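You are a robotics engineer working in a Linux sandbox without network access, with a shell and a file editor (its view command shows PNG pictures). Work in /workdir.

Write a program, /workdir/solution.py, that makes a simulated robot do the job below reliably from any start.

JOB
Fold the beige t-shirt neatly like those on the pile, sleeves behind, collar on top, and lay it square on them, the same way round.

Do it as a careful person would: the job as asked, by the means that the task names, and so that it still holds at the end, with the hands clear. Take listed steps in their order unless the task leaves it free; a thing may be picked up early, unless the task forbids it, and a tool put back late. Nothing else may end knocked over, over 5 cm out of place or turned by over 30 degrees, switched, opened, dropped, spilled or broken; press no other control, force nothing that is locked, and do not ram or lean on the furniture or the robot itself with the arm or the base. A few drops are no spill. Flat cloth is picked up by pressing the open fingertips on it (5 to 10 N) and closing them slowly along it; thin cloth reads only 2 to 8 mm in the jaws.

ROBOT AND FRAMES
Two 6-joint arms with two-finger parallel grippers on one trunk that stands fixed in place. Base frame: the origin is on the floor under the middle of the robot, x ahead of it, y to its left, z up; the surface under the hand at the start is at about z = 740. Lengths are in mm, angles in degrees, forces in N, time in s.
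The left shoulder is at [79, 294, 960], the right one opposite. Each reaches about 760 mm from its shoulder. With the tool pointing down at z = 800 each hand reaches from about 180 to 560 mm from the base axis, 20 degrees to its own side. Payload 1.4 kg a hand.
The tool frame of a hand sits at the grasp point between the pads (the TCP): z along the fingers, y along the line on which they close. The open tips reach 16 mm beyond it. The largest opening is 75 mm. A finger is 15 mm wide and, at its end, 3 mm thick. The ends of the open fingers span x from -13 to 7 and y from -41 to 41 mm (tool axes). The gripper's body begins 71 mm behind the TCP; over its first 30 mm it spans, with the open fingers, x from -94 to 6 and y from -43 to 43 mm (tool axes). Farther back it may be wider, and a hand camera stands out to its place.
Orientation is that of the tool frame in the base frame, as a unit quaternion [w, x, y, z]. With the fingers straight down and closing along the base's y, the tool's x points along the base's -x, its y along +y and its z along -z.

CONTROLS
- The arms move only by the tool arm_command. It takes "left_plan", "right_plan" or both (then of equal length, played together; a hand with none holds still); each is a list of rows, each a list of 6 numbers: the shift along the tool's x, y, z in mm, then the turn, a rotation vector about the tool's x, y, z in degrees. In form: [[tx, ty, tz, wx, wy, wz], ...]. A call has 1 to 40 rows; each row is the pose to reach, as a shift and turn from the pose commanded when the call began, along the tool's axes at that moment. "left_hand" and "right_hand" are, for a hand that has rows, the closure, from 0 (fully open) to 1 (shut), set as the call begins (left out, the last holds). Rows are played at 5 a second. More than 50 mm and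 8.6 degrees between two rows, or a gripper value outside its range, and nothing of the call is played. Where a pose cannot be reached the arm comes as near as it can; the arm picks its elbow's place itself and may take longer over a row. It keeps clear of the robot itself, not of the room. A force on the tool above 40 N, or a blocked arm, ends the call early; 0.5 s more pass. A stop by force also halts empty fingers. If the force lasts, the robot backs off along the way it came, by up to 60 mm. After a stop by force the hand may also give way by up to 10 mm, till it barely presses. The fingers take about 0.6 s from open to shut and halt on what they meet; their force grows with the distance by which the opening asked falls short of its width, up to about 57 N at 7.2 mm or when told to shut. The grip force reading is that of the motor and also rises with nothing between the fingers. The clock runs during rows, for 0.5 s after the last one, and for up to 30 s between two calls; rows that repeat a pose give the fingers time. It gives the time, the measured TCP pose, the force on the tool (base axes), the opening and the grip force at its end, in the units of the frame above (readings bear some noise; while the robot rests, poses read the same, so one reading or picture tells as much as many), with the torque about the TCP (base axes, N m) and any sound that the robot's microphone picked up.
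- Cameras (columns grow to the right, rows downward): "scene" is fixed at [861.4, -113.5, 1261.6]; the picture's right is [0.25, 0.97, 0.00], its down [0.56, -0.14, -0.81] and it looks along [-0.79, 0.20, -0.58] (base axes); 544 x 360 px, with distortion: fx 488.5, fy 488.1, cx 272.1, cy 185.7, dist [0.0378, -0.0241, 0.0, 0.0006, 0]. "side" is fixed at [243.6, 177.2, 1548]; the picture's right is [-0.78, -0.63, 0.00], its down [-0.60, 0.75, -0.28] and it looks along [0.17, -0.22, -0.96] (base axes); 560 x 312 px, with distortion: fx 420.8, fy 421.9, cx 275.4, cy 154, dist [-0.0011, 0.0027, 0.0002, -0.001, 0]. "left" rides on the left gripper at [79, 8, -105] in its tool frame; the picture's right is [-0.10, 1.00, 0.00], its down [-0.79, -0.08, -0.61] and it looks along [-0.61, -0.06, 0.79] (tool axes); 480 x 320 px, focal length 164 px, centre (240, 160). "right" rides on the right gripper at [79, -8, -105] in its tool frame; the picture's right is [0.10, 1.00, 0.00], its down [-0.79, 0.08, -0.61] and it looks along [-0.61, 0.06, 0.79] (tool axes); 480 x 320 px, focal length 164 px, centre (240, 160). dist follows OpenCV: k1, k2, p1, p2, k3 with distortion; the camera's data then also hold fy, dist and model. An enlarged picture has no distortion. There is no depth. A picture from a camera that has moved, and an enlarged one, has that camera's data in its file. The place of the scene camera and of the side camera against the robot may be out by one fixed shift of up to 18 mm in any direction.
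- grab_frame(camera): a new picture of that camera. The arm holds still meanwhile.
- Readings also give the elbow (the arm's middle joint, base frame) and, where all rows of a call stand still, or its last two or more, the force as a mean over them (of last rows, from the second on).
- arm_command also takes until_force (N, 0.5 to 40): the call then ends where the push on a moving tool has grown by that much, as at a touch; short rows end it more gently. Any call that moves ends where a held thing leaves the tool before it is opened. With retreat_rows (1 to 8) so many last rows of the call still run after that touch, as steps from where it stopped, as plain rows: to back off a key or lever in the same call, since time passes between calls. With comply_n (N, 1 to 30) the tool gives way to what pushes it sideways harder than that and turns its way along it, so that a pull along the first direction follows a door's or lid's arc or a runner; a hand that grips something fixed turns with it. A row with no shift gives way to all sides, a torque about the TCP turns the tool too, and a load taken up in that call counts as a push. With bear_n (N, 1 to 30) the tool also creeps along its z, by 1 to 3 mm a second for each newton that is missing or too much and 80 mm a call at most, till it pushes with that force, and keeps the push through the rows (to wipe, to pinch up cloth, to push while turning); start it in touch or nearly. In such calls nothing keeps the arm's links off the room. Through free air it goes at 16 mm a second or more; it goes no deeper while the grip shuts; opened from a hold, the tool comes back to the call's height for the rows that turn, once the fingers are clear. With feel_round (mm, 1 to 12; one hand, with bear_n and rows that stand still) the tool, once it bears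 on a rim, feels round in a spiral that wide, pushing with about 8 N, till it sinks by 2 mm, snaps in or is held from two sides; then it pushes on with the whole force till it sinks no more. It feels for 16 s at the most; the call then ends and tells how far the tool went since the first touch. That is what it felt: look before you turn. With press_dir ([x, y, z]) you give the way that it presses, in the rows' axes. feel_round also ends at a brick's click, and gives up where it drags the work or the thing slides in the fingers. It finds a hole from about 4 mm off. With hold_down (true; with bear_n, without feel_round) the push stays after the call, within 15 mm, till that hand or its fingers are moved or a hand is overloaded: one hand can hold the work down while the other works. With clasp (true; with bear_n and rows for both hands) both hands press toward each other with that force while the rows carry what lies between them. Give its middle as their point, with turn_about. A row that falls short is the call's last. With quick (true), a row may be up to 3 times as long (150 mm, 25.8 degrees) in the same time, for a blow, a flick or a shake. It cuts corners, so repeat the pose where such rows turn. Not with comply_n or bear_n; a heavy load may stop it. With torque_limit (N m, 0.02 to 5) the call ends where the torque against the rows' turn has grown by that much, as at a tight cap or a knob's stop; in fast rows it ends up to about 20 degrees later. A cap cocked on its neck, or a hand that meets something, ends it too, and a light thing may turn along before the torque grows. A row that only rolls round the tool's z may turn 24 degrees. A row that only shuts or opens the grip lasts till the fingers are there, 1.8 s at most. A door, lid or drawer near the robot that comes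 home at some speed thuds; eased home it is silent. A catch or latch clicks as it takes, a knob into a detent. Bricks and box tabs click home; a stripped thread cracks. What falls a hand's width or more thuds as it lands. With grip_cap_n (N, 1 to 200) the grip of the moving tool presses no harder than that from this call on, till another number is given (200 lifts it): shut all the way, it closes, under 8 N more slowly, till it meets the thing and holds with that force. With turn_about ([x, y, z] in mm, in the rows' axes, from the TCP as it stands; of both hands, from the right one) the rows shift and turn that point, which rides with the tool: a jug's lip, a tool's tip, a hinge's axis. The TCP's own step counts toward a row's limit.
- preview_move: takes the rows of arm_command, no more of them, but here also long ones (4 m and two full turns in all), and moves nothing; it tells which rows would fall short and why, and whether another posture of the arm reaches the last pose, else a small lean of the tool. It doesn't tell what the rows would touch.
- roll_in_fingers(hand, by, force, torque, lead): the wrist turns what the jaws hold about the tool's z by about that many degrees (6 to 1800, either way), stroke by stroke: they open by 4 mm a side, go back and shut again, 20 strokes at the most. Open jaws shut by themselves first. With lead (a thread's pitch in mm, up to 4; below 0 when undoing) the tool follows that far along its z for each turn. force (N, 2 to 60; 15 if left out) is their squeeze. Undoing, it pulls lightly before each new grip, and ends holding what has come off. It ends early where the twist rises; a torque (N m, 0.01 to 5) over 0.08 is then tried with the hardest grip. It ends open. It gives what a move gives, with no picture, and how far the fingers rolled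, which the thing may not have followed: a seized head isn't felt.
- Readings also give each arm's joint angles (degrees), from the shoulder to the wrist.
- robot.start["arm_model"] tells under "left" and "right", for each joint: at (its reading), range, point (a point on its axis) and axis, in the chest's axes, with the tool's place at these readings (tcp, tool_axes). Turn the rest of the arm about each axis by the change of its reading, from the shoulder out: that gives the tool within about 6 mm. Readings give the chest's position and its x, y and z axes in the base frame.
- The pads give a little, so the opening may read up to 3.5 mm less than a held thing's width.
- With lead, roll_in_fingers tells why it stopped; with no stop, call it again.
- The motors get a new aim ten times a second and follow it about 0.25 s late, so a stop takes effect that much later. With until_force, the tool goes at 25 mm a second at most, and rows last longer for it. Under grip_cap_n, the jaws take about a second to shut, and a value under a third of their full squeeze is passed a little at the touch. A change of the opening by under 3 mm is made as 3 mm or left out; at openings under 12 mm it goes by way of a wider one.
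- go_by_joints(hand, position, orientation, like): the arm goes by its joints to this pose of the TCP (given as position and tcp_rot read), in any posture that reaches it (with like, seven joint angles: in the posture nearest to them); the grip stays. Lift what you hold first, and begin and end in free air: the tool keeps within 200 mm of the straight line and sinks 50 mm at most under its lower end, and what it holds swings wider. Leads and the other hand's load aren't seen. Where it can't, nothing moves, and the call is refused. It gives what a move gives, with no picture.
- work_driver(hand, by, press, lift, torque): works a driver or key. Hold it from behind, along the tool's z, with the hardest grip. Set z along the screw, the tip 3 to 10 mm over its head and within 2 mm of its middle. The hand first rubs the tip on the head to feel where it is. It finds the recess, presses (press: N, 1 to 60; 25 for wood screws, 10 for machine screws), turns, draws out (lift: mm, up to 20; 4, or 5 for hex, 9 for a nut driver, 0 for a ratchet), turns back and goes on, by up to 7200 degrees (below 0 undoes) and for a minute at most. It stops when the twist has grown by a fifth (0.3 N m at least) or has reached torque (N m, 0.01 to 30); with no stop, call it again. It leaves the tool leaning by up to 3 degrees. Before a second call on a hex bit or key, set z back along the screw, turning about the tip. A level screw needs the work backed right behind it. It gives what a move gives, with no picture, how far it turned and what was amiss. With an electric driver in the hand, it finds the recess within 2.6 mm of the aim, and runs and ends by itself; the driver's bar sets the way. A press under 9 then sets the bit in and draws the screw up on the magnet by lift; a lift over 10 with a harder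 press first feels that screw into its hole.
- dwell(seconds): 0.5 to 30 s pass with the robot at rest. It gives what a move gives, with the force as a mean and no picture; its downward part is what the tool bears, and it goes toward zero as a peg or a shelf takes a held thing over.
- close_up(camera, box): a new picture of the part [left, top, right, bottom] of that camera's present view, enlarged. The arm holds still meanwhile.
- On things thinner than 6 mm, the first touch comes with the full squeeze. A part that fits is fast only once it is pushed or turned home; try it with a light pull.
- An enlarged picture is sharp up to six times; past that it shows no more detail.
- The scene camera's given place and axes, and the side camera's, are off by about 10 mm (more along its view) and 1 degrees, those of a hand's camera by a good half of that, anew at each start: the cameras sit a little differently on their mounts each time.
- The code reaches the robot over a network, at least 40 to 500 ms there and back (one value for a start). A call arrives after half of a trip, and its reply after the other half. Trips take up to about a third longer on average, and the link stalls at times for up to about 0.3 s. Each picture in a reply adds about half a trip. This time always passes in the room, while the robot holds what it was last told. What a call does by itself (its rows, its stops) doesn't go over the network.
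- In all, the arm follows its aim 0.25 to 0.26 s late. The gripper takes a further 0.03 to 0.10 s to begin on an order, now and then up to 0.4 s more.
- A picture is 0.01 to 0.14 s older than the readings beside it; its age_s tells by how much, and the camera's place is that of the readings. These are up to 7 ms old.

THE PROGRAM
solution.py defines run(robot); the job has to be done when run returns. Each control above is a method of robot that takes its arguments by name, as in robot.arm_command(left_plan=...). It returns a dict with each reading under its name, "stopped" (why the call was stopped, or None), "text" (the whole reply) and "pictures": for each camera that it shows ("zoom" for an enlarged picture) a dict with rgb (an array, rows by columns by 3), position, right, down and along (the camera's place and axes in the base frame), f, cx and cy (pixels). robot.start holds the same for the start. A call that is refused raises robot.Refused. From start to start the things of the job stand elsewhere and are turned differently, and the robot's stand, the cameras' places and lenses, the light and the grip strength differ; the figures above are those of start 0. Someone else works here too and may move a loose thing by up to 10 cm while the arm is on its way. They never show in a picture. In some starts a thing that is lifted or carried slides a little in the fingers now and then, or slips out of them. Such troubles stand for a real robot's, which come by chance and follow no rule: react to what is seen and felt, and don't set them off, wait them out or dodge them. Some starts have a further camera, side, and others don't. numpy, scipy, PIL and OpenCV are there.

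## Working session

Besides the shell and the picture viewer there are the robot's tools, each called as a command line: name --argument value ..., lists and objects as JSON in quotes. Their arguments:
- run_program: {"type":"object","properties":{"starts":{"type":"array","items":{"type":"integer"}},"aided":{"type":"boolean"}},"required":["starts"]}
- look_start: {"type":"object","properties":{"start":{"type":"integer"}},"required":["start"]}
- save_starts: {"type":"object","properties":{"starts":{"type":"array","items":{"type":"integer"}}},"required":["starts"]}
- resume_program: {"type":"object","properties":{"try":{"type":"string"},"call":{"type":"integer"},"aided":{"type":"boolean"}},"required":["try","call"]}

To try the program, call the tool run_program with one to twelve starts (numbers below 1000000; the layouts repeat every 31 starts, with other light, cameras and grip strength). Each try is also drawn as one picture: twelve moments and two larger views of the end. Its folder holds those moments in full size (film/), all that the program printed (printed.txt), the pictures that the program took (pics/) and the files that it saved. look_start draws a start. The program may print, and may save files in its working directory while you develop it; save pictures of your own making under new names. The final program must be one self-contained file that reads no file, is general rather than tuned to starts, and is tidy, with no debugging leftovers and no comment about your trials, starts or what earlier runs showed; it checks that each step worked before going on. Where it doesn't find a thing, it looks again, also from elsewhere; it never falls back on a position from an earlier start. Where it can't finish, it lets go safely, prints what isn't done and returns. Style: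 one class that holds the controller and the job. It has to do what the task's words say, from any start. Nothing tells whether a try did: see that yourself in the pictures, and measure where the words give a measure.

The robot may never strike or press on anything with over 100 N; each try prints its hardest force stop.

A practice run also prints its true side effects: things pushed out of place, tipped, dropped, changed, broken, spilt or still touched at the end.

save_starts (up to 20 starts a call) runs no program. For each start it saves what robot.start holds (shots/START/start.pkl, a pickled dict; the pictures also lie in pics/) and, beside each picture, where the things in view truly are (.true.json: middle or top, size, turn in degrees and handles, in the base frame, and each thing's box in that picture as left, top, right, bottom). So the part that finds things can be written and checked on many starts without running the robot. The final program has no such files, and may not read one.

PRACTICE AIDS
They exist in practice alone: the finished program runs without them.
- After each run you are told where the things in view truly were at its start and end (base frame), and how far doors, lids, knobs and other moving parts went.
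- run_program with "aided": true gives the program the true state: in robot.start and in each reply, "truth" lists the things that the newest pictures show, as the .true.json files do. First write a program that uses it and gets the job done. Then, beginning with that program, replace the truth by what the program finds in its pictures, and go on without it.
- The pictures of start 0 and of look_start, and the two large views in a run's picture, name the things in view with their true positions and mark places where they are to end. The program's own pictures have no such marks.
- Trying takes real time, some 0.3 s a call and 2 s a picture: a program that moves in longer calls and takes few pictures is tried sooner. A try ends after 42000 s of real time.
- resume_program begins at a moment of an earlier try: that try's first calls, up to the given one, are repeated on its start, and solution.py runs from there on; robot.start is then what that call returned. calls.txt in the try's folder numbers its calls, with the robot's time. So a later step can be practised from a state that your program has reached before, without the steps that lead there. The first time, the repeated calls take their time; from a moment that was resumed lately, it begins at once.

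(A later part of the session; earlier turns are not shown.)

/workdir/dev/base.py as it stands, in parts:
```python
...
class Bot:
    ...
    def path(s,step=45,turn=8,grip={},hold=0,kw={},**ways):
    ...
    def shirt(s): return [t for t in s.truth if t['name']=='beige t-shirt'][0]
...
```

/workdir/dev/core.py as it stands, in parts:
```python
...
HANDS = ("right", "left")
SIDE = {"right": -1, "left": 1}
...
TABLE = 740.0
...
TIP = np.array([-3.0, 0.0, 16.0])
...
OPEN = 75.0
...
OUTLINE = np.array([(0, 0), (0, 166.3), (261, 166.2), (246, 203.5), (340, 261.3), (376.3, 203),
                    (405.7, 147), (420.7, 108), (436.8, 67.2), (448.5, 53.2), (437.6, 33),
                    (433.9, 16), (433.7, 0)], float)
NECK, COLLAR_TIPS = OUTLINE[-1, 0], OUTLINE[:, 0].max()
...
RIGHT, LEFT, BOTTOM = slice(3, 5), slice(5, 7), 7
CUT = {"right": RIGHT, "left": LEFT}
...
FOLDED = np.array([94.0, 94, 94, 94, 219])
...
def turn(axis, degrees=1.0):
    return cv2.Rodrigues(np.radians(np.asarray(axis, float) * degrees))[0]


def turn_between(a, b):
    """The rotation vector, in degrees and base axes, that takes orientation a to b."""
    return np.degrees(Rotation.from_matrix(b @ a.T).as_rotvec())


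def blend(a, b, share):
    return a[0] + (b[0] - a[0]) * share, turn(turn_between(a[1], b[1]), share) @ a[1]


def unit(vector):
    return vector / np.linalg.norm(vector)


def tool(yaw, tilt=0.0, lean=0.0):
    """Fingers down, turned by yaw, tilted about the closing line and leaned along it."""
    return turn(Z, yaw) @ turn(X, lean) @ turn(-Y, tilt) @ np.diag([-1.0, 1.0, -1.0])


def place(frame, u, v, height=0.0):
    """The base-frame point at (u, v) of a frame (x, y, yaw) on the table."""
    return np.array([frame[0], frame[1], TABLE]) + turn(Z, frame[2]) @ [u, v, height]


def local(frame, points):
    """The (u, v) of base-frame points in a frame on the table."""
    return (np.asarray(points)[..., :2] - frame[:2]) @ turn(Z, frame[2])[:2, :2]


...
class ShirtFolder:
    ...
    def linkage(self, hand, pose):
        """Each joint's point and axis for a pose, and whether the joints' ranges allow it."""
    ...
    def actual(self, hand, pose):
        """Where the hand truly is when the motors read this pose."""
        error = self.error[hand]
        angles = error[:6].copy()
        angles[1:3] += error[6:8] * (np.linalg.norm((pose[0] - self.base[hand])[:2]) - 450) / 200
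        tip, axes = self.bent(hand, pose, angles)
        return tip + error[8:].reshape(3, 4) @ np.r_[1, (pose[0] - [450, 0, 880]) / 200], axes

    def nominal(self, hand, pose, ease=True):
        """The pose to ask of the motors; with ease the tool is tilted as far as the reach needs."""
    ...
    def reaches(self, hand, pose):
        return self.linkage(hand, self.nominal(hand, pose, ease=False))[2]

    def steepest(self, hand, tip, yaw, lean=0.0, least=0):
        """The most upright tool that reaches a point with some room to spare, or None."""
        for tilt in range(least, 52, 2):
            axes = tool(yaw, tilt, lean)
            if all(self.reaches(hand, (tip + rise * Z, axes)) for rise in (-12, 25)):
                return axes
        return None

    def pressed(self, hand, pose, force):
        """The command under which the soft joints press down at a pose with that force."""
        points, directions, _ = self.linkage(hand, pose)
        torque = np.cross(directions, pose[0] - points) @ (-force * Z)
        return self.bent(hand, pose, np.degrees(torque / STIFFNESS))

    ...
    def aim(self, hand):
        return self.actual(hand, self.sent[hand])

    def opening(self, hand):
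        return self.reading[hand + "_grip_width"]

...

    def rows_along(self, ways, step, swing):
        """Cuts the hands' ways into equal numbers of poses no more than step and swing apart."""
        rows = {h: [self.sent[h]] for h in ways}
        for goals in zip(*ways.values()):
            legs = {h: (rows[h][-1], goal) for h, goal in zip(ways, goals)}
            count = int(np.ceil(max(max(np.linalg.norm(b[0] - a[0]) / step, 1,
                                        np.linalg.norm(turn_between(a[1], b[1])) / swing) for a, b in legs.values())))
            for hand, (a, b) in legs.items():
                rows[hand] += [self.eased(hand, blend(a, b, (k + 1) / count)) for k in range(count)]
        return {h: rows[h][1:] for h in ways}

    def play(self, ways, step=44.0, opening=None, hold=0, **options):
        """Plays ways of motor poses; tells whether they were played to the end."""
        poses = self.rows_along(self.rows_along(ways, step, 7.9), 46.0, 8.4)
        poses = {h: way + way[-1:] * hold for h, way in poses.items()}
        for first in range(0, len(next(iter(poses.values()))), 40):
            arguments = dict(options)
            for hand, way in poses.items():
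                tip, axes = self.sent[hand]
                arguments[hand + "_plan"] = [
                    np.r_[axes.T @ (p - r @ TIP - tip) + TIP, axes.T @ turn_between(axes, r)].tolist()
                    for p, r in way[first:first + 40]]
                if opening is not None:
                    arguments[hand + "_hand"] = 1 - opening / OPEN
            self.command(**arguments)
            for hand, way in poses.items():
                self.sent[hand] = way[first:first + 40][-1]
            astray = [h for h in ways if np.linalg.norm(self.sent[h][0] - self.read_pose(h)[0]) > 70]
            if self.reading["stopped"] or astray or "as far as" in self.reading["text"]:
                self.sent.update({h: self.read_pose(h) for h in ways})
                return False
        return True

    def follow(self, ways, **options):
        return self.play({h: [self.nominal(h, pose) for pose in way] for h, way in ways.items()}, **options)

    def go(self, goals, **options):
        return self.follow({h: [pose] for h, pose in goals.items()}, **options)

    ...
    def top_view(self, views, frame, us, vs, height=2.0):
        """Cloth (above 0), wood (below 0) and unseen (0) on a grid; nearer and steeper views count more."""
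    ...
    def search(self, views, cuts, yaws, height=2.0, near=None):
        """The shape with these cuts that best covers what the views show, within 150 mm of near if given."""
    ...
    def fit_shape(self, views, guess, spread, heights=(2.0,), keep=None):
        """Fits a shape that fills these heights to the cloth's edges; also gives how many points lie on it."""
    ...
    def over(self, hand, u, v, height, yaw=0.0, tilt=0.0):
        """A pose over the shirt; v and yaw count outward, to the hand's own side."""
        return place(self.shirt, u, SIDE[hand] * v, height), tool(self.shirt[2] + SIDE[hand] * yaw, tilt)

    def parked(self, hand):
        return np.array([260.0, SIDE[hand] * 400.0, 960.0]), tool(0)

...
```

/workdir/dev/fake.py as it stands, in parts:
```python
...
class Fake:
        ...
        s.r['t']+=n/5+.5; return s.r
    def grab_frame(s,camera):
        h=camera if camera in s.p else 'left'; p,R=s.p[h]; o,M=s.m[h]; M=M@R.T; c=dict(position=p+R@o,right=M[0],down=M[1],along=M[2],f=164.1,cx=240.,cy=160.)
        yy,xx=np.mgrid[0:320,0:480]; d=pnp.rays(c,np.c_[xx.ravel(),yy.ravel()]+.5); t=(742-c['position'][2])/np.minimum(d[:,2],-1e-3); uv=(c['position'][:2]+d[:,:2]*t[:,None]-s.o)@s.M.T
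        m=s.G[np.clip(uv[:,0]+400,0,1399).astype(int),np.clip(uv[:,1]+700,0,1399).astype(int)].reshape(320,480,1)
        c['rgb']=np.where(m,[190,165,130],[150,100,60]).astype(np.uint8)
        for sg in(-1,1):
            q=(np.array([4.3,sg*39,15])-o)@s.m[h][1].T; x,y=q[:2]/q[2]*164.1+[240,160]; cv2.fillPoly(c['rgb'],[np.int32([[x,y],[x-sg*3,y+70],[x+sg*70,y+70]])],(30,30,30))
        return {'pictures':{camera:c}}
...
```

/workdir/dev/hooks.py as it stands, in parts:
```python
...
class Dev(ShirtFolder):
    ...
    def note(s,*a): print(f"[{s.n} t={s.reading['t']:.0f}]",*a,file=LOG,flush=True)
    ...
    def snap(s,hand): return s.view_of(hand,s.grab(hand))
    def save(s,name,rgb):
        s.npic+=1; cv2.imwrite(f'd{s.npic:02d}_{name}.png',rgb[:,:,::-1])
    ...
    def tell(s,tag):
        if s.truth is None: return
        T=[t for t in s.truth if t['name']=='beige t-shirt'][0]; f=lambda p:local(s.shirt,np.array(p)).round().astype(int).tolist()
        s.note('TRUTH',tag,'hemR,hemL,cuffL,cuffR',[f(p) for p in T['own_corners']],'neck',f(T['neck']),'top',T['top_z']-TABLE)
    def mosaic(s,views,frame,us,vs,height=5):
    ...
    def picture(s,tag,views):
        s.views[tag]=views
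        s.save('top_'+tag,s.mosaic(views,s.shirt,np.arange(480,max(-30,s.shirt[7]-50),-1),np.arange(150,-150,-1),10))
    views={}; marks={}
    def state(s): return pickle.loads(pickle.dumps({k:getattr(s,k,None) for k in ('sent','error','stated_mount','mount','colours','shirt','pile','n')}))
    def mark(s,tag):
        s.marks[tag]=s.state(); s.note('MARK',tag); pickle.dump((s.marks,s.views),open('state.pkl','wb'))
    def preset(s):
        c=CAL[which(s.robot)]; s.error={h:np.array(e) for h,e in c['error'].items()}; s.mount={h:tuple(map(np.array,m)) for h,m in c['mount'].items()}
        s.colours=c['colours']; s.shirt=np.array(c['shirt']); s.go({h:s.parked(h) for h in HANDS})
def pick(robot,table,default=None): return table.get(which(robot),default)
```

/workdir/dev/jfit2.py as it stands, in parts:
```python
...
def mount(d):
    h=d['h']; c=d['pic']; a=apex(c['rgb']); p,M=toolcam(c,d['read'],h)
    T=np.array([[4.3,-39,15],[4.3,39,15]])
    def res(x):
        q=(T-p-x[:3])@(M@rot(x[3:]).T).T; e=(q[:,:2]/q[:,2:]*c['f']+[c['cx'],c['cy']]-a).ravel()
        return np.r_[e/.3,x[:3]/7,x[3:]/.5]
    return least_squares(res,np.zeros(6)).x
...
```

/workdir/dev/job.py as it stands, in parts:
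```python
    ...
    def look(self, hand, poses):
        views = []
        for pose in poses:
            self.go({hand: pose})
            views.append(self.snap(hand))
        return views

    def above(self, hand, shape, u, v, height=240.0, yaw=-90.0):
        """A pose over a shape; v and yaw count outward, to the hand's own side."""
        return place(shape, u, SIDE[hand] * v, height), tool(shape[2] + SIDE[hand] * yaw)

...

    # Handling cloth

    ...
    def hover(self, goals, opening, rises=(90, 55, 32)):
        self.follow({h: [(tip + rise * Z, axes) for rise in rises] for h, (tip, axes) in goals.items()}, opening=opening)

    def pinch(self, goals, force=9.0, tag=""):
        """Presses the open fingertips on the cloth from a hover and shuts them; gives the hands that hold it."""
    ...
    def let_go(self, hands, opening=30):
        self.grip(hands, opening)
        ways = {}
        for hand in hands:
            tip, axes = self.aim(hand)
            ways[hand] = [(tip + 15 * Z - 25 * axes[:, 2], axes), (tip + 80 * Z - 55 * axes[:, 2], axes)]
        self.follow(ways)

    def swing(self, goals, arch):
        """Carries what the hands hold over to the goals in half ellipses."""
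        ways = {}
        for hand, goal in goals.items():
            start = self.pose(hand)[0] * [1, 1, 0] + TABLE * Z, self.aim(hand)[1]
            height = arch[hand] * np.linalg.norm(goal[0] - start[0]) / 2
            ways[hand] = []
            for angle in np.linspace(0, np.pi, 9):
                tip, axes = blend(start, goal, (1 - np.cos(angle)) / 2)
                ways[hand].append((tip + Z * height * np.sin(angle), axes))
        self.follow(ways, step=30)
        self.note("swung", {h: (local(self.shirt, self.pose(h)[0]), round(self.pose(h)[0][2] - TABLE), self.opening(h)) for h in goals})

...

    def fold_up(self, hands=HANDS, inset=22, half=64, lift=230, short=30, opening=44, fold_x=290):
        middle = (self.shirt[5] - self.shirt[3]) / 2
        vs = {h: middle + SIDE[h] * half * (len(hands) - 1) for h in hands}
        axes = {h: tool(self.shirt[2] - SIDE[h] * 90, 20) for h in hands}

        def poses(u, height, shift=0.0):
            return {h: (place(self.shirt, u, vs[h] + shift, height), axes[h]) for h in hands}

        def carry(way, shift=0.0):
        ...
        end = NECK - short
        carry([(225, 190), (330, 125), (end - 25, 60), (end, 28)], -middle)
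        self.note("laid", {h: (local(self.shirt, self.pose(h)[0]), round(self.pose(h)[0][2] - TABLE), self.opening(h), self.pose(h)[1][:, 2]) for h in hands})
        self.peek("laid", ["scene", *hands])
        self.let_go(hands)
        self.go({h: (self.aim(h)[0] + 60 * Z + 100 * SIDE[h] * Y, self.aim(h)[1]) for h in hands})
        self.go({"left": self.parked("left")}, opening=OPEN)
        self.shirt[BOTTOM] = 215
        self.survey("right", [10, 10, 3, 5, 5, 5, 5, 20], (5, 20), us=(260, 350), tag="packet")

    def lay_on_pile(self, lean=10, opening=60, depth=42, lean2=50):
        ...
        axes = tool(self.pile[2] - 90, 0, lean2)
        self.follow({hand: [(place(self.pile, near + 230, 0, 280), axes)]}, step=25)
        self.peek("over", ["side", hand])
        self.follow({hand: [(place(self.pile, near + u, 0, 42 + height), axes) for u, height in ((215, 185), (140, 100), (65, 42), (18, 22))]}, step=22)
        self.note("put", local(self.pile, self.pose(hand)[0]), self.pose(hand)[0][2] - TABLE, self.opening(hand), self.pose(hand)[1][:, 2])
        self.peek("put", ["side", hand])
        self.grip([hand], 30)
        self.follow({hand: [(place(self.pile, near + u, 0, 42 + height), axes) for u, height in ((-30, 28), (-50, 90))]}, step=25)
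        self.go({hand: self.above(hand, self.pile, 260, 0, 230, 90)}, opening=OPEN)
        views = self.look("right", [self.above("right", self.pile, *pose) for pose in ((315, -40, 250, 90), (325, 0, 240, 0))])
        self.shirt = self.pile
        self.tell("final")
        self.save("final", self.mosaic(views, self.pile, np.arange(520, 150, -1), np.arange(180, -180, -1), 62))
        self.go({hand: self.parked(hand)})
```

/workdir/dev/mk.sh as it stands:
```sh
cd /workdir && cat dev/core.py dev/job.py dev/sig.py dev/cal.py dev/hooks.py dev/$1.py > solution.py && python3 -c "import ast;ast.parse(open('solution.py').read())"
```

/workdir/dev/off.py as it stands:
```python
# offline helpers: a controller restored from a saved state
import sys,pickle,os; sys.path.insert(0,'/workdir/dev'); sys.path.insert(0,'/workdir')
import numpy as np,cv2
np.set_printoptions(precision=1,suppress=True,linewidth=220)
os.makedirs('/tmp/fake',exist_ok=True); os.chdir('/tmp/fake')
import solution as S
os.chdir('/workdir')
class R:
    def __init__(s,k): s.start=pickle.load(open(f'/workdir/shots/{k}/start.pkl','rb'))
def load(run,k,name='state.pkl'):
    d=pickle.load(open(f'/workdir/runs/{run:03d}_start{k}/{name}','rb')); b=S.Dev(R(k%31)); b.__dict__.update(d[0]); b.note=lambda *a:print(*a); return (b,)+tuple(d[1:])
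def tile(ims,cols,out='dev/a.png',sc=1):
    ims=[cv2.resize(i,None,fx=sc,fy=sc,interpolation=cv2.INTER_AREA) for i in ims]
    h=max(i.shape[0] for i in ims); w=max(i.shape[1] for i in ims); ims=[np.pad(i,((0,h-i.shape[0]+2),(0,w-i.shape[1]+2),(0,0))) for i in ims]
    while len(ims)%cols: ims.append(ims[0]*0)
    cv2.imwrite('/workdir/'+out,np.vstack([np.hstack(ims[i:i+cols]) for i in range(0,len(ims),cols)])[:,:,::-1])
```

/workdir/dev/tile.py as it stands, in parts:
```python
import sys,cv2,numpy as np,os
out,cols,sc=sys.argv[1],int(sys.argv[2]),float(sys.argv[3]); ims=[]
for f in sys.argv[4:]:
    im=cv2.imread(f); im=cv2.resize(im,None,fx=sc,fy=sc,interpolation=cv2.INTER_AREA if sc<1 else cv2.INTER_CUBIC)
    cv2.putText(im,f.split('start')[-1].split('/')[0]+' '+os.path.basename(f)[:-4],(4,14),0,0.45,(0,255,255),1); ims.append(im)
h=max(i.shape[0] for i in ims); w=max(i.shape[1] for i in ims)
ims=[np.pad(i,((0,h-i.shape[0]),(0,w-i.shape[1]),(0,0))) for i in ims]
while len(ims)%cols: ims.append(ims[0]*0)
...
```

View /workdir/dev/a.png

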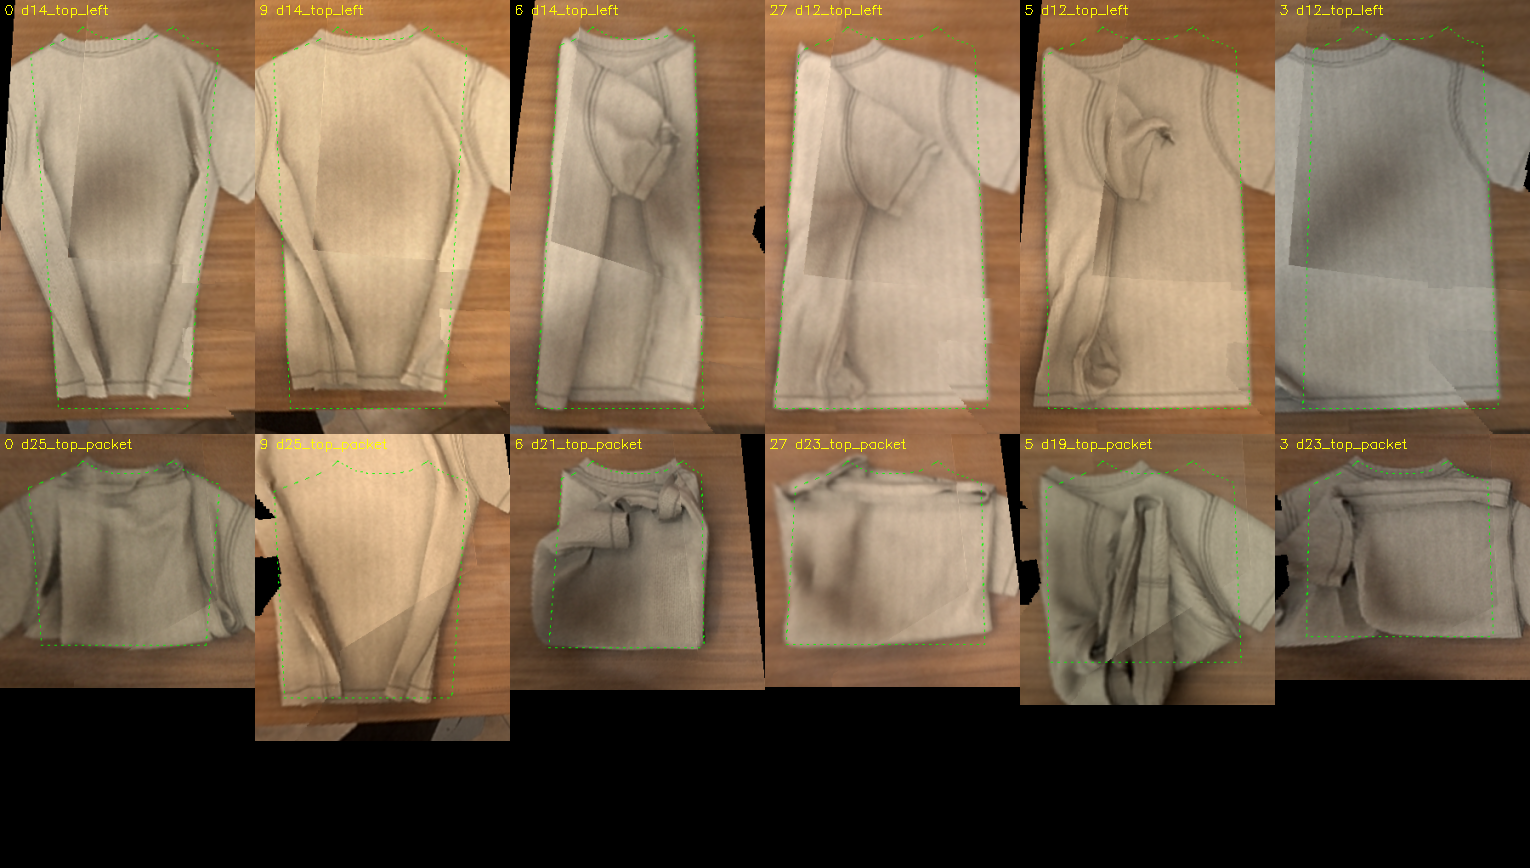

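```bash
cd /workdir; for k in 6; do echo == $k; grep -v MARK runs/012_start$k/log.txt | sed 's/array//g' | cut -c1-200; done; grep -h -A1 "pressed fold" runs/012_start{3,5,9}/log.txt | cut -c1-150; grep -h -B2 -A2 "pressed hem" runs/012_start{3,9}/log.txt | cut -c1-200; d=runs/012_start6; python3 dev/tile.py dev/a.png 3 0.9 $d/d*foldpressed* $d/d*foldshut* $d/d*hang_scene* $d/d*hang_right* $d/d*spun_scene* $d/d*over_right* $d/d*put_right* $d/d*put_side* $d/d*final*
```

```text
== 6
[11 t=22] pile [ 148.3 -270.4    0.9   93.5   92.3   93.6   92.   230.8] 398
[13 t=27] pressed corner {'right': (([-0.5, -0.7,  0. ]), [-0.1, -3.0, 7.1])}
[15 t=34] shut {'right': (([-1.7,  2.8, -0.1]), 4.6, [-0.9, -1.7, 7.9])}
[17 t=38] swung {'right': (([ 13.3, -40.3]), 18, 4.4)}
[23 t=46] near fit [-31.6   8.8] 44
[24 t=49] pressed cuff {'right': (([ 1. , -3.7,  1.6]), [-2.6, -1.9, 10.0])}
[26 t=51] shut {'right': (([ 2.1, -0.3,  2.4]), 2.1, [-1.4, -1.5, 8.0])}
[28 t=56] swung {'right': (([341.9,  21.9]), 18, 1.9)}
[35 t=67] survey right [ 219.2   77.1   14.8   77.    66.9  400.   400.  -100. ] 390
[35 t=67] TRUTH right hemR,hemL,cuffL,cuffR [[32, -3], [12, 174], [361, 262], [339, 73]] neck [441, 8] top 28.0
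[38 t=76]    .. None ["left hand out of reach, approached as far as the arm can: row 3 (row 3: the arm would meet the robot's body; short by 12.0 mm and 0.0 degrees)"]
[38 t=76] pressed corner {'left': (([-1.3,  0.1, 13.8]), [0.4, 1.5, 2.2])}
[40 t=78] shut {'left': (([-2.8,  0.3, 13.2]), 0.0, [-0.3, 1.6, 1.9])}
[42 t=80]    .. None ["left hand out of reach, approached as far as the arm can: row 1 (row 1: the arm would meet the robot's body; short by 15.0 mm and 0.0 degrees)"]
[42 t=80] swung {'left': (([ 11.4, 151. ]), 13, 0.0)}
[48 t=88] near fit [ 4.5 16. ] 160
[49 t=90] pressed cuff {'left': (([-5.2, -1.5,  3.2]), [-4.3, -0.3, 7.7])}
[51 t=93] shut {'left': (([-3.4, -3.4,  3.6]), 2.5, [-1.1, -1.0, 7.3])}
[53 t=98] swung {'left': (([340.2, -25.1]), 17, 2.3)}
[60 t=108] survey left [ 229.5   74.8   17.6   77.    66.9  120.5   91.6 -100. ] 437
[60 t=108] TRUTH left hemR,hemL,cuffL,cuffR [[24, 0], [8, 93], [325, -41], [332, 46]] neck [437, 8] top 26.0
[64 t=119] pressed hem {'right': (([-1.6, -4.6,  2.1]), [-0.9, -1.9, 7.7])}
[66 t=122] shut {'right': (([ 1.5, -1.7,  2.2]), 3.4, [0.2, -1.1, 7.8])}
[68 t=126] lifted {'right': 3.2}
[70 t=126] dragged [-168.5   21.5] [  16.1   77.    66.9  120.5   91.4 -100. ] 87 guess [-156.   -0.]
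[70 t=126] TRUTH lifted hemR,hemL,cuffL,cuffR [[176, -10], [134, 16], [333, -44], [341, 43]] neck [446, 6] top 243.0
[71 t=131] laid {'right': (([396.5,  -0.8]), 31, 3.2, ([ 0. ,  0.5, -0.9]))}
[81 t=143] survey packet [ 67.1  41.3  16.1  80.3  75.2 122.2  89.2 229.1] 280
[81 t=143] TRUTH packet hemR,hemL,cuffL,cuffR [[435, -30], [367, 6], [330, -41], [337, 47]] neck [442, 11] top 56.0
[83 t=148] pressed fold {'right': (([-3. , -2.3, -0.1]), [0.3, 1.7, 9.5])}
[85 t=150] shut {'right': (([-1.5, -2.3, -0.8]), 4.2, [-0.6, -1.0, 6.2])}
[87 t=154] hanging 4.2
[89 t=154] TRUTH hang hemR,hemL,cuffL,cuffR [[320, -12], [312, 109], [299, 0], [296, 67]] neck [320, 44] top 287.0
[96 t=172] put [250.   -0.2] 64.79045118392912 4.0 [ 0.8  0.  -0.6]
[105 t=184] TRUTH final hemR,hemL,cuffL,cuffR [[416, 56], [359, -24], [325, 44], [360, -53]] neck [426, -4] top 86.0
[79 t=118] pressed fold {'right': (array([-5.9, -7.2,  1.3]), [-1.1, -1.6, 6.3])}
[81 t=119] shut {'right': (array([ -8.6, -11.3,  -5.3]), 2.8, [-0.6, -0.1, 3.6])}
--
[75 t=110] pressed fold {'right': (array([2.5, 0.8, 7. ]), [0.0, 0.2, 7.8])}
[77 t=113] shut {'right': (array([6.8, 0.8, 6.9]), 8.5, [-2.6, -0.2, 7.5])}
--
[87 t=147] pressed fold {'right': (array([ 3.8,  4.6, 90.7]), [-0.7, -0.6, 0.9])}
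[89 t=149]    .. None ['stops so far: 2']
[52 t=78] TRUTH left hemR,hemL,cuffL,cuffR [[5, -123], [3, 182], [291, 203], [357, -193]] neck [427, 65] top 50.0
[53 t=81] MARK left
[56 t=88] pressed hem {'right': (array([-6.1, -5. ,  3.5]), [-2.1, -2.2, 7.0]), 'left': (array([-2.7,  2.9,  4.2]), [0.7, 0.1, 7.8])}
[59 t=94] shut {'right': (array([-5.1, -3.5,  3.9]), 3.6, [0.1, -0.6, 5.0]), 'left': (array([-3.9,  2.1,  3.9]), 3.2, [-0.9, 1.5, 8.8])}
[62 t=98] lifted {'right': 3.2, 'left': 3.2}
--
[63 t=117]    .. stopped in row 3 (left hand): the arm was blocked (arm near the robot's body); the commanded pose is now the measured one ["left hand out of reach, approached as far as the arm can: r
[64 t=119]    .. None ["left hand out of reach, approached as far as the arm can: row 4 (row 4: the arm would meet the robot's body; short by 8.0 mm and 0.0 degrees)", 'stops so far: 1']
[64 t=119] pressed hem {'right': (array([10.9,  4.2, 66.7]), [0.4, -0.1, 2.7]), 'left': (array([ 9.5, -2.4, 73.9]), [1.4, 0.1, 1.8])}
[67 t=121]    .. None ['stops so far: 1']
[67 t=121] shut {'right': (array([ 9.4,  3.6, 64.8]), 0.0, [0.3, 0.8, 0.7]), 'left': (array([ 9.6, -2. , 72.5]), 0.0, [0.0, -0.5, 1.9])}
```

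View /workdir/dev/a.png

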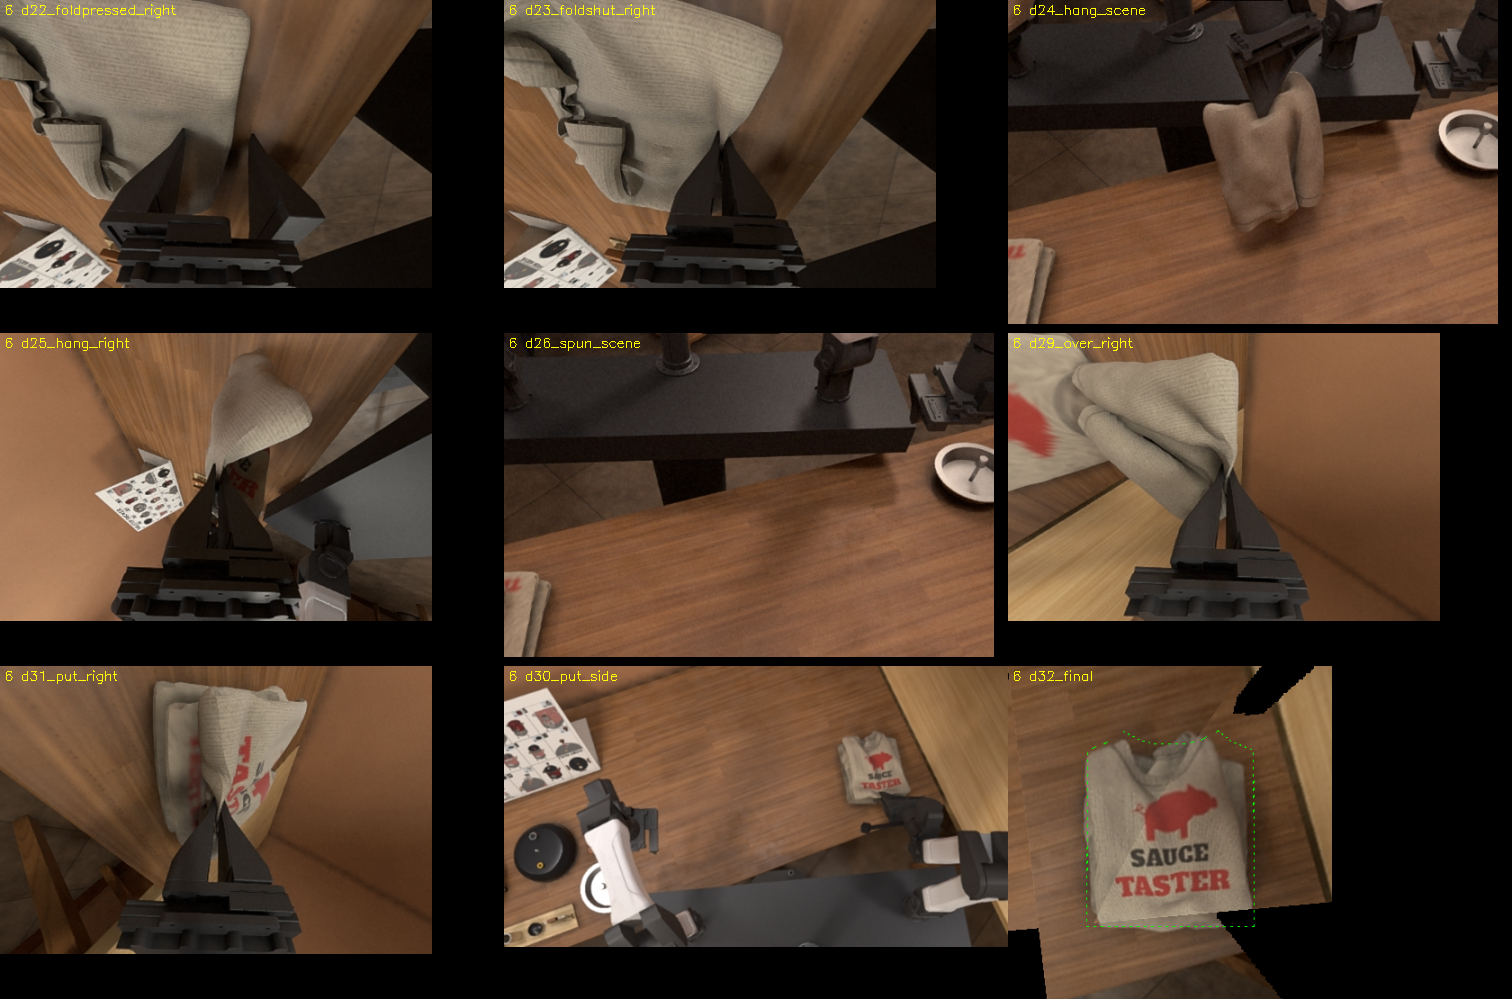

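```bash
cd /workdir; cat dev/e7.py; head -c 1500 runs/010_start6/log.txt
```

```text
def run(robot):
    b=Dev(robot)
    b.go({h:(np.array([300,SIDE[h]*450,960.]),tool(0)) for h in HANDS})
    def prev(ways):
        k={}
        for h,way in ways.items():
            tip,axes=b.sent[h]; k[h+'_plan']=[np.r_[axes.T@(p-r@TIP-tip)+TIP,axes.T@turn_between(axes,r)].tolist() for p,r in way]
        return robot.preview_move(**k)['text']
    first=True
    for yaw,tilt,y in ((60,0,60),(60,20,150),(60,35,250),(90,0,60),(90,20,150),(105,20,150),(105,0,-100),(45,20,150),(15,0,-100),(-75,0,-100),(75,20,150)):
        R=tool(yaw,tilt); xs=list(range(290,150,-10))
        t=prev({'right':[(np.array([300,y,900.]),R)]+[(np.array([x,y,740.]),R) for x in xs]})
        b.note(yaw,tilt,y,t[:600])
[1 t=3] 60 0 60 right hand would fall short: row 9, 10, 11, 12, 13, 14, 15 (row 9: the arm would meet the robot's body; short by 4.0 mm and 0.0 degrees; no clear posture reaches the last pose from here)
[1 t=3] 60 20 150 right hand would fall short: row 8, 9, 10, 11, 12, 13, 14, 15 (row 8: the arm would meet the robot's body; short by 8.0 mm and 0.0 degrees; no clear posture reaches the last pose from here)
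[1 t=3] 60 35 250 right hand would fall short: row 7, 8, 9, 10, 11, 12, 13, 14, 15 (row 7: the arm would meet the robot's body; short by 8.0 mm and 0.0 degrees; no clear posture reaches the last pose from here)
[1 t=3] 90 0 60 right hand would fall short: row 9, 10, 11, 12, 13, 14, 15 (row 9: the arm would meet the robot's body; short by 8.0 mm and 0.0 degrees; no clear posture reaches the last pose from here)
[1 t=3] 90 20 150 right hand would fall short: row 9, 10, 11, 12, 13, 14, 15 (row 9: the arm would meet the robot's body; short by 8.0 mm and 0.0 degrees; no clear posture reaches the last pose from here)
[1 t=3] 105 20 150 right hand would fall short: row 8, 9, 10, 11, 12, 13, 14, 15 (row 8: the arm would meet the robot's body; short by 10.0 mm and 0.0 degrees; no clear posture reaches the last pose from here)
[1 t=3] 105 0 -100 right hand would fall short: row 7, 8, 9, 10, 11, 12, 13, 14, 15 (row 7: the arm would meet the robot's body; short by 7.0 mm and 0.0 degrees; no clear posture reaches the last pose from here)
[1 t=3] 45 20 150 right hand would fall short: r
```

```bash
cd /workdir; cat > dev/e10.py <<'E'
import re
def run(robot):
    b=Dev(robot)
    b.go({h:(np.array([330,SIDE[h]*330,930.]),tool(0)) for h in HANDS})
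    def prev(ways):
        k={}
        for h,way in ways.items():
            tip,axes=b.sent[h]; k[h+'_plan']=[np.r_[axes.T@(p-r@TIP-tip)+TIP,axes.T@turn_between(axes,r)].tolist() for p,r in way]
        return robot.preview_move(**k)['text']
    for h,y in (('left',110),('left',240),('right',-60)):
      for z in (745,720):
        for tilt in (-10,0,20):
            out=[]
            for yaw in (-105,-90,-75,-60,-45,-30,-15,0,15,30,45,60,75,90,105):
                R=tool(yaw,tilt); xs=list(range(310,160,-5))
                if not b.linkage(h,(np.array([270,y,z]),R))[2]: out.append('  .'); continue
                t=prev({h:[(np.array([330,y,850.]),R)]+[(np.array([x,y,z]),R) for x in xs]})
                m=re.search(r'short: row (\d+)',t)
                out.append('%3d'%(([999]+xs)[int(m[1])-1]+5)+('' if 'body' in t else '*') if m else 'all')
            b.note(h,y,z,'%3d'%tilt,' '.join(out))
E
sh dev/mk.sh e10
```

```text
(no output)
```

run_program --starts '[6]' --aided true

```text
start 6: the program ran to its end; ended at 98 s after 239 calls; force stops 0; side effects: none; picture: runs/013_start6/film.png
truly, at the start (base frame, mm): beige t-shirt middle [459.0, 160.0, 742.0], its own corners (two of the hem, then the upper outer ends) [[279.0, -62.0, 742.0], [191.0, 259.0, 742.0], [503.0, 433.0, 743.0], [636.0, -54.0, 743.0]], the middle of its top edge [654.0, 213.0, 742.0], 100% lying open; folded beige t-shirt middle [487.0, -283.0, 771.0], turned -88.0 degrees; folded beige t-shirt middle [489.0, -277.0, 750.0], turned -90.0 degrees; water pan middle [194.0, 564.0, 772.0], turned -75.0 degrees; side handle middle [409.0, 576.0, 762.0], turned -75.0 degrees; lid knob middle [307.0, 605.0, 757.0], turned -75.0 degrees; handle rest middle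 [402.0, 600.0, 750.0], turned -75.0 degrees; side handle middle [396.0, 624.0, 762.0], turned -75.0 degrees
truly, at the end (base frame, mm): beige t-shirt middle [459.0, 160.0, 742.0], its own corners (two of the hem, then the upper outer ends) [[279.0, -62.0, 742.0], [191.0, 259.0, 742.0], [503.0, 433.0, 743.0], [636.0, -54.0, 743.0]], the middle of its top edge [654.0, 213.0, 742.0], 100% lying open; folded beige t-shirt middle [487.0, -283.0, 771.0], turned -88.0 degrees; folded beige t-shirt middle [489.0, -277.0, 750.0], turned -90.0 degrees; side handle middle [409.0, 576.0, 762.0], turned -75.0 degrees; water pan middle [194.0, 564.0, 772.0], turned -75.0 degrees; lid knob middle [307.0, 605.0, 757.0], turned -75.0 degrees; handle rest middle [402.0, 600.0, 750.0], turned -75.0 degrees; side handle middle [396.0, 624.0, 762.0], turned -75.0 degrees
```

```bash
cd /workdir; echo "                      yaw -105 -90 -75 -60 -45 -30 -15 0 15 30 45 60 75 90 105"; cat runs/013_start6/log.txt
```

```text
                      yaw -105 -90 -75 -60 -45 -30 -15 0 15 30 45 60 75 90 105
[1 t=2] left 110 745 -10 250 225 225 215 205 195 180 all 180 190 205 215 225   .   .
[1 t=2] left 110 745   0 245 225 225 225 215 205 190 175 190 200 215 220 225   .   .
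[1 t=2] left 110 745  20 240 225 235 235 265 290 305 310 310 300 280 255   .   .   .
[1 t=2] left 110 720 -10 245 225 225 215 215 225 230 235 230 230 225 215 220   .   .
[1 t=2] left 110 720   0 245 225 225 225 235 255 265 270 265 260 250 230 225   .   .
[1 t=2] left 110 720  20 240 225 230 235 265 290 305 310 310 300 280 255   .   .   .
[1 t=2] left 240 745 -10 250 225 225 215 205 195 180 170 180 190 205 215 225 225 250
[1 t=2] left 240 745   0 245 225 225 225 215 205 205 205 200 200 215 220 225 225 245
[1 t=2] left 240 745  20 240 225 235 235 265 290 305 310 305 300 280 255 235 225   .
[1 t=2] left 240 720 -10 245 225 225 215 215 225 230 235 230 230 225 215 220 225 240
[1 t=2] left 240 720   0 245 225 225 225 235 255 265 270 265 260 250 230 225 225 245
[1 t=2] left 240 720  20 240 225 230 235 265 290 305 310 305 300 280 255 235 225   .
[1 t=2] right -60 745 -10   .   . 225* 215 205 190 180 all 180 195 205 215 225 225 250
[1 t=2] right -60 745   0   .   .   . 220 215 200 190 175 190 205 215 225 225 225 245
[1 t=2] right -60 745  20   .   .   . 255 280 300 310 315 305 290 265 235 235 225 240
[1 t=2] right -60 720 -10   .   . 225* 215 225 230 235 235 230 225 215 215 225 225 245
[1 t=2] right -60 720   0   .   .   . 230 250 260 265 270 265 255 235 225 225 225 245
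[1 t=2] right -60 720  20   .   .   . 255 280 300 305 315 305 290 265 235 230 225 240
```

```bash
cd /workdir; sh dev/mk.sh e9; python3 - <<'E'
import sys; sys.path.insert(0,'dev')
from off import *
ims=[]
for k in (27,5,3,6):
    M,V=pickle.load(open(f'runs/012_start{k}/state.pkl','rb')); b=S.Dev(R(k)); b.__dict__.update(M['start'])
    for v in V['right']:
        f,n=b.fit_shape([v],b.shirt,[20,20,5,0,0,0,0,0])
        tip,ax=b.actual('right',v['pose'])
        print(k,S.local(b.shirt,S.place(f,220,0))-[220,0],round(f[2]-b.shirt[2],1),n,'tip',tip,ax[:,2])
        if k in (27,6):
            im=b.mosaic([v],b.shirt,np.arange(500,-60,-1.5),np.arange(300,-300,-1.5),2); ims.append(im)
tile(ims,4)
E
```

```text
27 [-1.3 -0.8] 0.2 245 tip [392.7 -26.6 986.4] [ 0.1  0.1 -1. ]
27 [-0.5 -3.6] -0.1 235 tip [ 526.    64.5 1002.8] [ 0.4  0.4 -0.8]
5 [-1.5  0.9] 0.1 323 tip [ 371.3 -139.5  979. ] [ 0.  0. -1.]
5 [-0.2 -0.1] -0.2 257 tip [504.9 -48.1 990.1] [ 0.3  0.2 -0.9]
3 [0.2 0.8] 0.1 229 tip [360.3   5.9 982. ] [ 0.1  0.1 -1. ]
3 [-0.4 -2.7] -0.3 227 tip [495.8  96.7 999. ] [ 0.4  0.4 -0.8]
6 [-6.9 -1.5] 1.4 134 tip [366.1  75.3 969.7] [ 0.2  0.2 -1. ]
6 [-13.4 -11.9] -0.7 226 tip [499.5 164.5 982.8] [ 0.5  0.6 -0.7]
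```

View /workdir/dev/a.png

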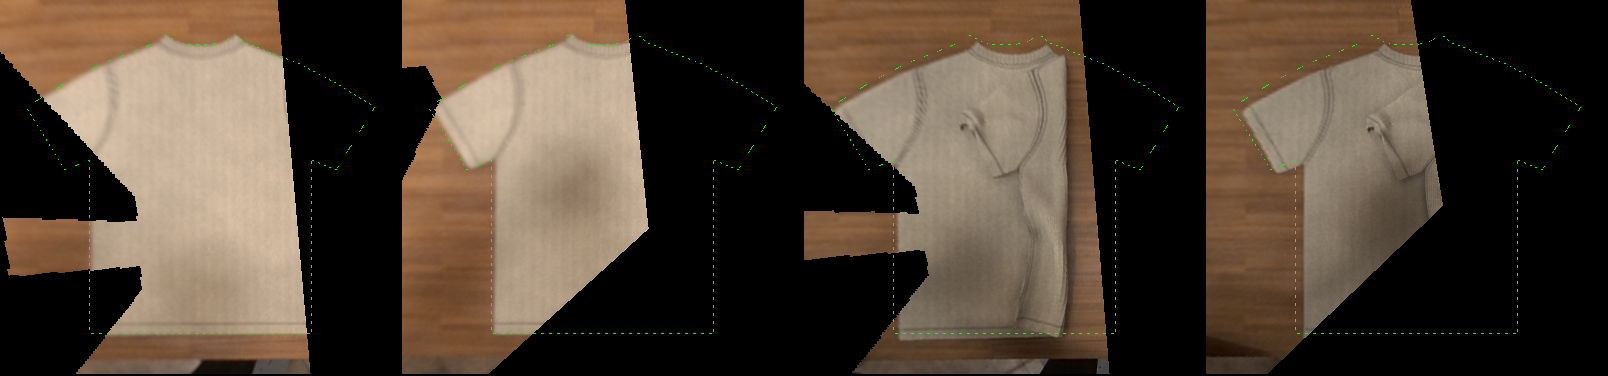

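```bash
cd /workdir; python3 - <<'E'
s=open('dev/core.py').read()
s=s.replace('''            for hand, way in poses.items():
                tip, axes = self.sent[hand]
                arguments[hand + "_plan"] = [
                    np.r_[axes.T @ (p - r @ TIP - tip) + TIP, axes.T @ turn_between(axes, r)].tolist()
                    for p, r in way[first:first + 40]]
''','''            for hand, way in poses.items():
                arguments[hand + "_plan"] = self.plan(hand, way[first:first + 40])
''')
s=s.replace('''    def rows_along(''','''    def plan(self, hand, poses):
        tip, axes = self.sent[hand]
        return [np.r_[axes.T @ (p - r @ TIP - tip) + TIP, axes.T @ turn_between(axes, r)].tolist() for p, r in poses]

    def can_press(self, hand, pose):
        """Whether the arm, by its own preview, keeps clear of the robot when it presses down at a pose."""
        tip, axes = self.pressed(hand, self.nominal(hand, pose), 12)
        way = [(tip + 120 * Z, axes), (tip + 40 * Z, axes), (tip - 6 * X, axes)]
        return "fall short" not in self.robot.preview_move(**{hand + "_plan": self.plan(hand, way)})["text"]

    def rows_along(''')
open('dev/core.py','w').write(s)
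s=open('dev/job.py').read()
a=s.index('    def above('); b=s.index('    # Handling cloth')
s=s[:a]+'''    def viewpoint(self, hand, target, yaw, distance=370.0):
        """A pose within reach from which the camera has the target in the clear part of its picture."""
        upright = tool(yaw)
        sight = upright @ unit(np.array([-0.25, 0, 1]))
        ideal = target - distance * sight
        for share in np.arange(0, 0.7, 0.02):
            camera = ideal + (self.base[hand] - ideal) * [share, share, 0]
            axes = turn(np.degrees(np.cross(sight, unit(target - camera)))) @ upright
            pose = camera - axes @ self.mount[hand][0], axes
            if self.reaches(hand, pose):
                break
        return pose

    def around_pile(self, pile, height):
        middle = place(pile, (FOLDED[-1] + COLLAR_TIPS) / 2, 0, height)
        return [self.viewpoint("right", middle, pile[2] + yaw, 330) for yaw in (-90, 0, 90)]

    def find_pile(self):
        views = self.look("right", [(np.array([420, -300, 1000.0]), tool(-90)), (np.array([400, -380, 1000.0]), tool(-10))])
        guess = self.search(views, FOLDED, range(-88, 90, 8), 36)
        views = self.look("right", self.around_pile(guess, 40))
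        self.pile, count = self.fit_shape(views, guess, [30, 30, 10, 1, 1, 1, 1, 3], (10, 36))
        self.note("pile", self.pile, count)

    def survey(self, hands, spread, heights, tag=""):
        middle, views = place(self.shirt, (max(self.shirt[BOTTOM], 0) + NECK) / 2, 0), []
        for hand in hands:
            views += self.look(hand, [self.viewpoint(hand, middle + SIDE[hand] * 25 * Y, self.shirt[2] - SIDE[hand] * 90)])
            self.go({hand: self.parked(hand)})
        self.shirt, count = self.fit_shape(views, self.shirt, spread, heights)
        self.note("survey", tag, self.shirt, count)
        self.tell(tag)
        self.picture(tag, views)
        return views

    def find_corner(self, view, corner, outward):
        """The (u, v) of the cloth's corner that points outward near the expected one, or None."""
        us, vs = (np.arange(middle - 80, middle + 80, 1.0) for middle in corner)
        cloth = np.uint8(self.top_view([view], self.shirt, us, vs, 3.0) > 0)
        parts = cv2.connectedComponents(cv2.morphologyEx(cloth, cv2.MORPH_OPEN, np.ones((3, 3), np.uint8)))[1]
        inside = parts[tuple(np.int32(80 - 68 * outward))]
        points = np.argwhere(parts == inside) + [us[0], vs[0]]
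        reach = points @ outward
        found = points[reach > reach.max() - 3].mean(0) + 3 * outward
        self.note("corner", found - corner, inside)
        return found if inside and np.abs(found - corner).max() < 65 else None

'''+s[b:]
a=s.index('    def swing('); b=s.index('    def fold_up')
s=s[:a]+'''    def swing(self, hand, goal, arch, bow=0.0):
        """Carries what a hand holds over to the goal in a half ellipse."""
        start = self.pose(hand)[0] * [1, 1, 0] + TABLE * Z, self.aim(hand)[1]
        height, way = arch * np.linalg.norm(goal[0] - start[0]) / 2, []
        for angle in np.linspace(0, np.pi, 9):
            share = (1 - np.cos(angle)) / 2
            tip, axes = blend(start, goal, share)
            way.append((tip + (Z * height + turn(Z, self.shirt[2])[:, 0] * bow * share * 1.5) * np.sin(angle), axes))
        self.follow({hand: way}, step=30)
        self.note("swung", local(self.shirt, self.pose(hand)[0]), round(self.pose(hand)[0][2] - TABLE), self.opening(hand))

    def fold_corner(self, hand, ahead=0, end=44):
        side = SIDE[hand]
        self.go({hand: self.over(hand, 50, 150, 130)}, opening=OPEN)
        corner = self.find_corner(self.snap(hand), OUTLINE[1] * [1, side], unit(np.array([-1.0, side])))
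        for inset in range(16, 90, 8):
            grip = self.over(hand, corner[0] + inset, abs(corner[1]) - 15, 0, 0, -14)
            if self.can_press(hand, grip):
                break
        self.note("inset", inset)
        self.hover({hand: grip}, 32, (55, 32))
        self.pinch({hand: grip}, tag="corner")
        self.swing(hand, self.over(hand, inset + ahead, end, 14, 0, -14), 0.8)
        self.let_go([hand])

    def fold_side(self, hand, corner=None, end=(338, -26), arch=0.7, bow=0):
        side = SIDE[hand]
        if corner is not None:
            self.fold_corner(hand, **corner)
        cuff = place(self.shirt, 332, side * 246)
        axes = self.steepest(hand, cuff, self.shirt[2] + side * 25)
        self.go({hand: (cuff + 90 * Z, axes)}, opening=OPEN)
        view = self.snap(hand)
        self.save("cuff", view["rgb"])
        cuff = place(self.shirt, *self.find_corner(view, OUTLINE[4] * [1, side], np.array([0.23, side * 0.97])) - [8, side * 15])
        grip = cuff, self.steepest(hand, cuff, self.shirt[2] + side * 25)
        self.hover({hand: grip}, 36, (55, 32))
        self.pinch({hand: grip}, tag="cuff")
        self.swing(hand, self.over(hand, *end, 15, 25), arch, bow)
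        self.let_go([hand])
        self.shirt[CUT[hand]] = 90
        spread = np.r_[10, 10, 2, 3, 3, 3, 3, 0]
        spread[CUT[hand]] = 15
        self.grip([hand], OPEN, hold=0)
        self.survey([hand, HANDS[hand == "right"]], spread, (3, 12), tag=hand)

'''+s[b:]
s=s.replace('''        self.survey("right", [10, 10, 3, 5, 5, 5, 5, 20], (5, 20), us=(260, 350), tag="packet")''','''        self.survey(HANDS, [10, 10, 3, 5, 5, 5, 5, 20], (5, 20), tag="packet")''')
s=s.replace('''        self.go({hand: self.above(hand, self.pile, 260, 0, 230, 90)}, opening=OPEN)
        views = self.look("right", [self.above("right", self.pile, *pose) for pose in ((315, -40, 250, 90), (325, 0, 240, 0))])
''','''        self.go({hand: self.around_pile(self.pile, 60)[0]}, opening=OPEN)
        views = self.look("right", self.around_pile(self.pile, 60))
''')
open('dev/job.py','w').write(s)
s=open('dev/fake.py').read()
s=s.replace("    def grab_frame","    def preview_move(s,**k): return {'text':''}\n    def grab_frame")
open('dev/fake.py','w').write(s)
s=open('dev/hooks.py').read()
s=s.replace("np.arange(150,-150,-1),10))","np.arange(150,-150,-1),6 if s.shirt[7]<0 else 15))")
open('dev/hooks.py','w').write(s)
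E
cat > dev/e11.py <<'E'
def run(robot):
    b=Dev(robot); b.preset(); b.find_pile(); b.go({'right':b.parked('right')}); b.mark('start'); b.peeks=False
    A=dict(corner=dict(ahead=5),arch=.55); B=dict(corner=dict(ahead=32,end=36),arch=.55); C=dict(bow=-55,arch=.7); D=dict(arch=1.05,end=(338,-20))
    k=pick(robot,{0:A,9:A,25:A,27:B,3:B,22:B,1:C,5:C,15:C,6:D,16:D,23:D})
    try:
        for h in HANDS: b.fold_side(h,**k); b.mark(h)
    except Exception as e:
        import traceback; b.note(traceback.format_exc())
E
sh dev/mk.sh e11; python3 dev/fake.py 25 | cut -c1-160 | tail -32
```

```text
[11 t=16] pile [ 207.2 -426.8   23.8   93.7   93.    93.7   93.   233.8] 263
[12 t=19] MARK start
[14 t=21] corner [ -2.4 -16.4] 1
[14 t=21] inset 16
[16 t=24] pressed corner {'right': (array([  1.4,  -1.8, -15.7]), [0.8, 0.4, 0.6])}
[17 t=25] shut {'right': (array([  1.4,  -1.8, -15.7]), 2, [0.8, 0.4, 0.6])}
[18 t=27] swung [ 21. -44.] 14 2
[22 t=32] corner [-24.2  -6.4] 1
[24 t=35] pressed cuff {'right': (array([-39.6, -10. , -49.1]), [0.8, 0.4, 0.6])}
[25 t=36] shut {'right': (array([-39.6, -10. , -49.1]), 2, [0.8, 0.4, 0.6])}
[26 t=40] swung [338.1  26. ] 15 2
[35 t=55] survey right [ 304.4   22.7   11.3  142.7  106.   400.   400.  -100. ] 114
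[35 t=55] MARK right
[37 t=57] corner [-23.4  13.4] 1
[37 t=57] inset 16
[39 t=59] pressed corner {'left': (array([  7.1,   2.8, -10.7]), [0.3, 0.5, 0.0])}
[40 t=60] shut {'left': (array([  7.1,   2.8, -10.7]), 2, [0.3, 0.5, 0.0])}
[41 t=63] swung [21. 44.] 14 2
[45 t=67] corner [-36.4  26.7] 1
[47 t=70] pressed cuff {'left': (array([-12.4,   0.8, -25.7]), [0.3, 0.5, 0.0])}
[48 t=71] shut {'left': (array([-12.4,   0.8, -25.7]), 2, [0.3, 0.5, 0.0])}
[49 t=75] swung [338. -26.] 15 2
[58 t=90] survey left [ 304.7   22.8    9.6  144.3  107.5  130.8   94.8 -100. ] 137
[58 t=90] MARK left
```

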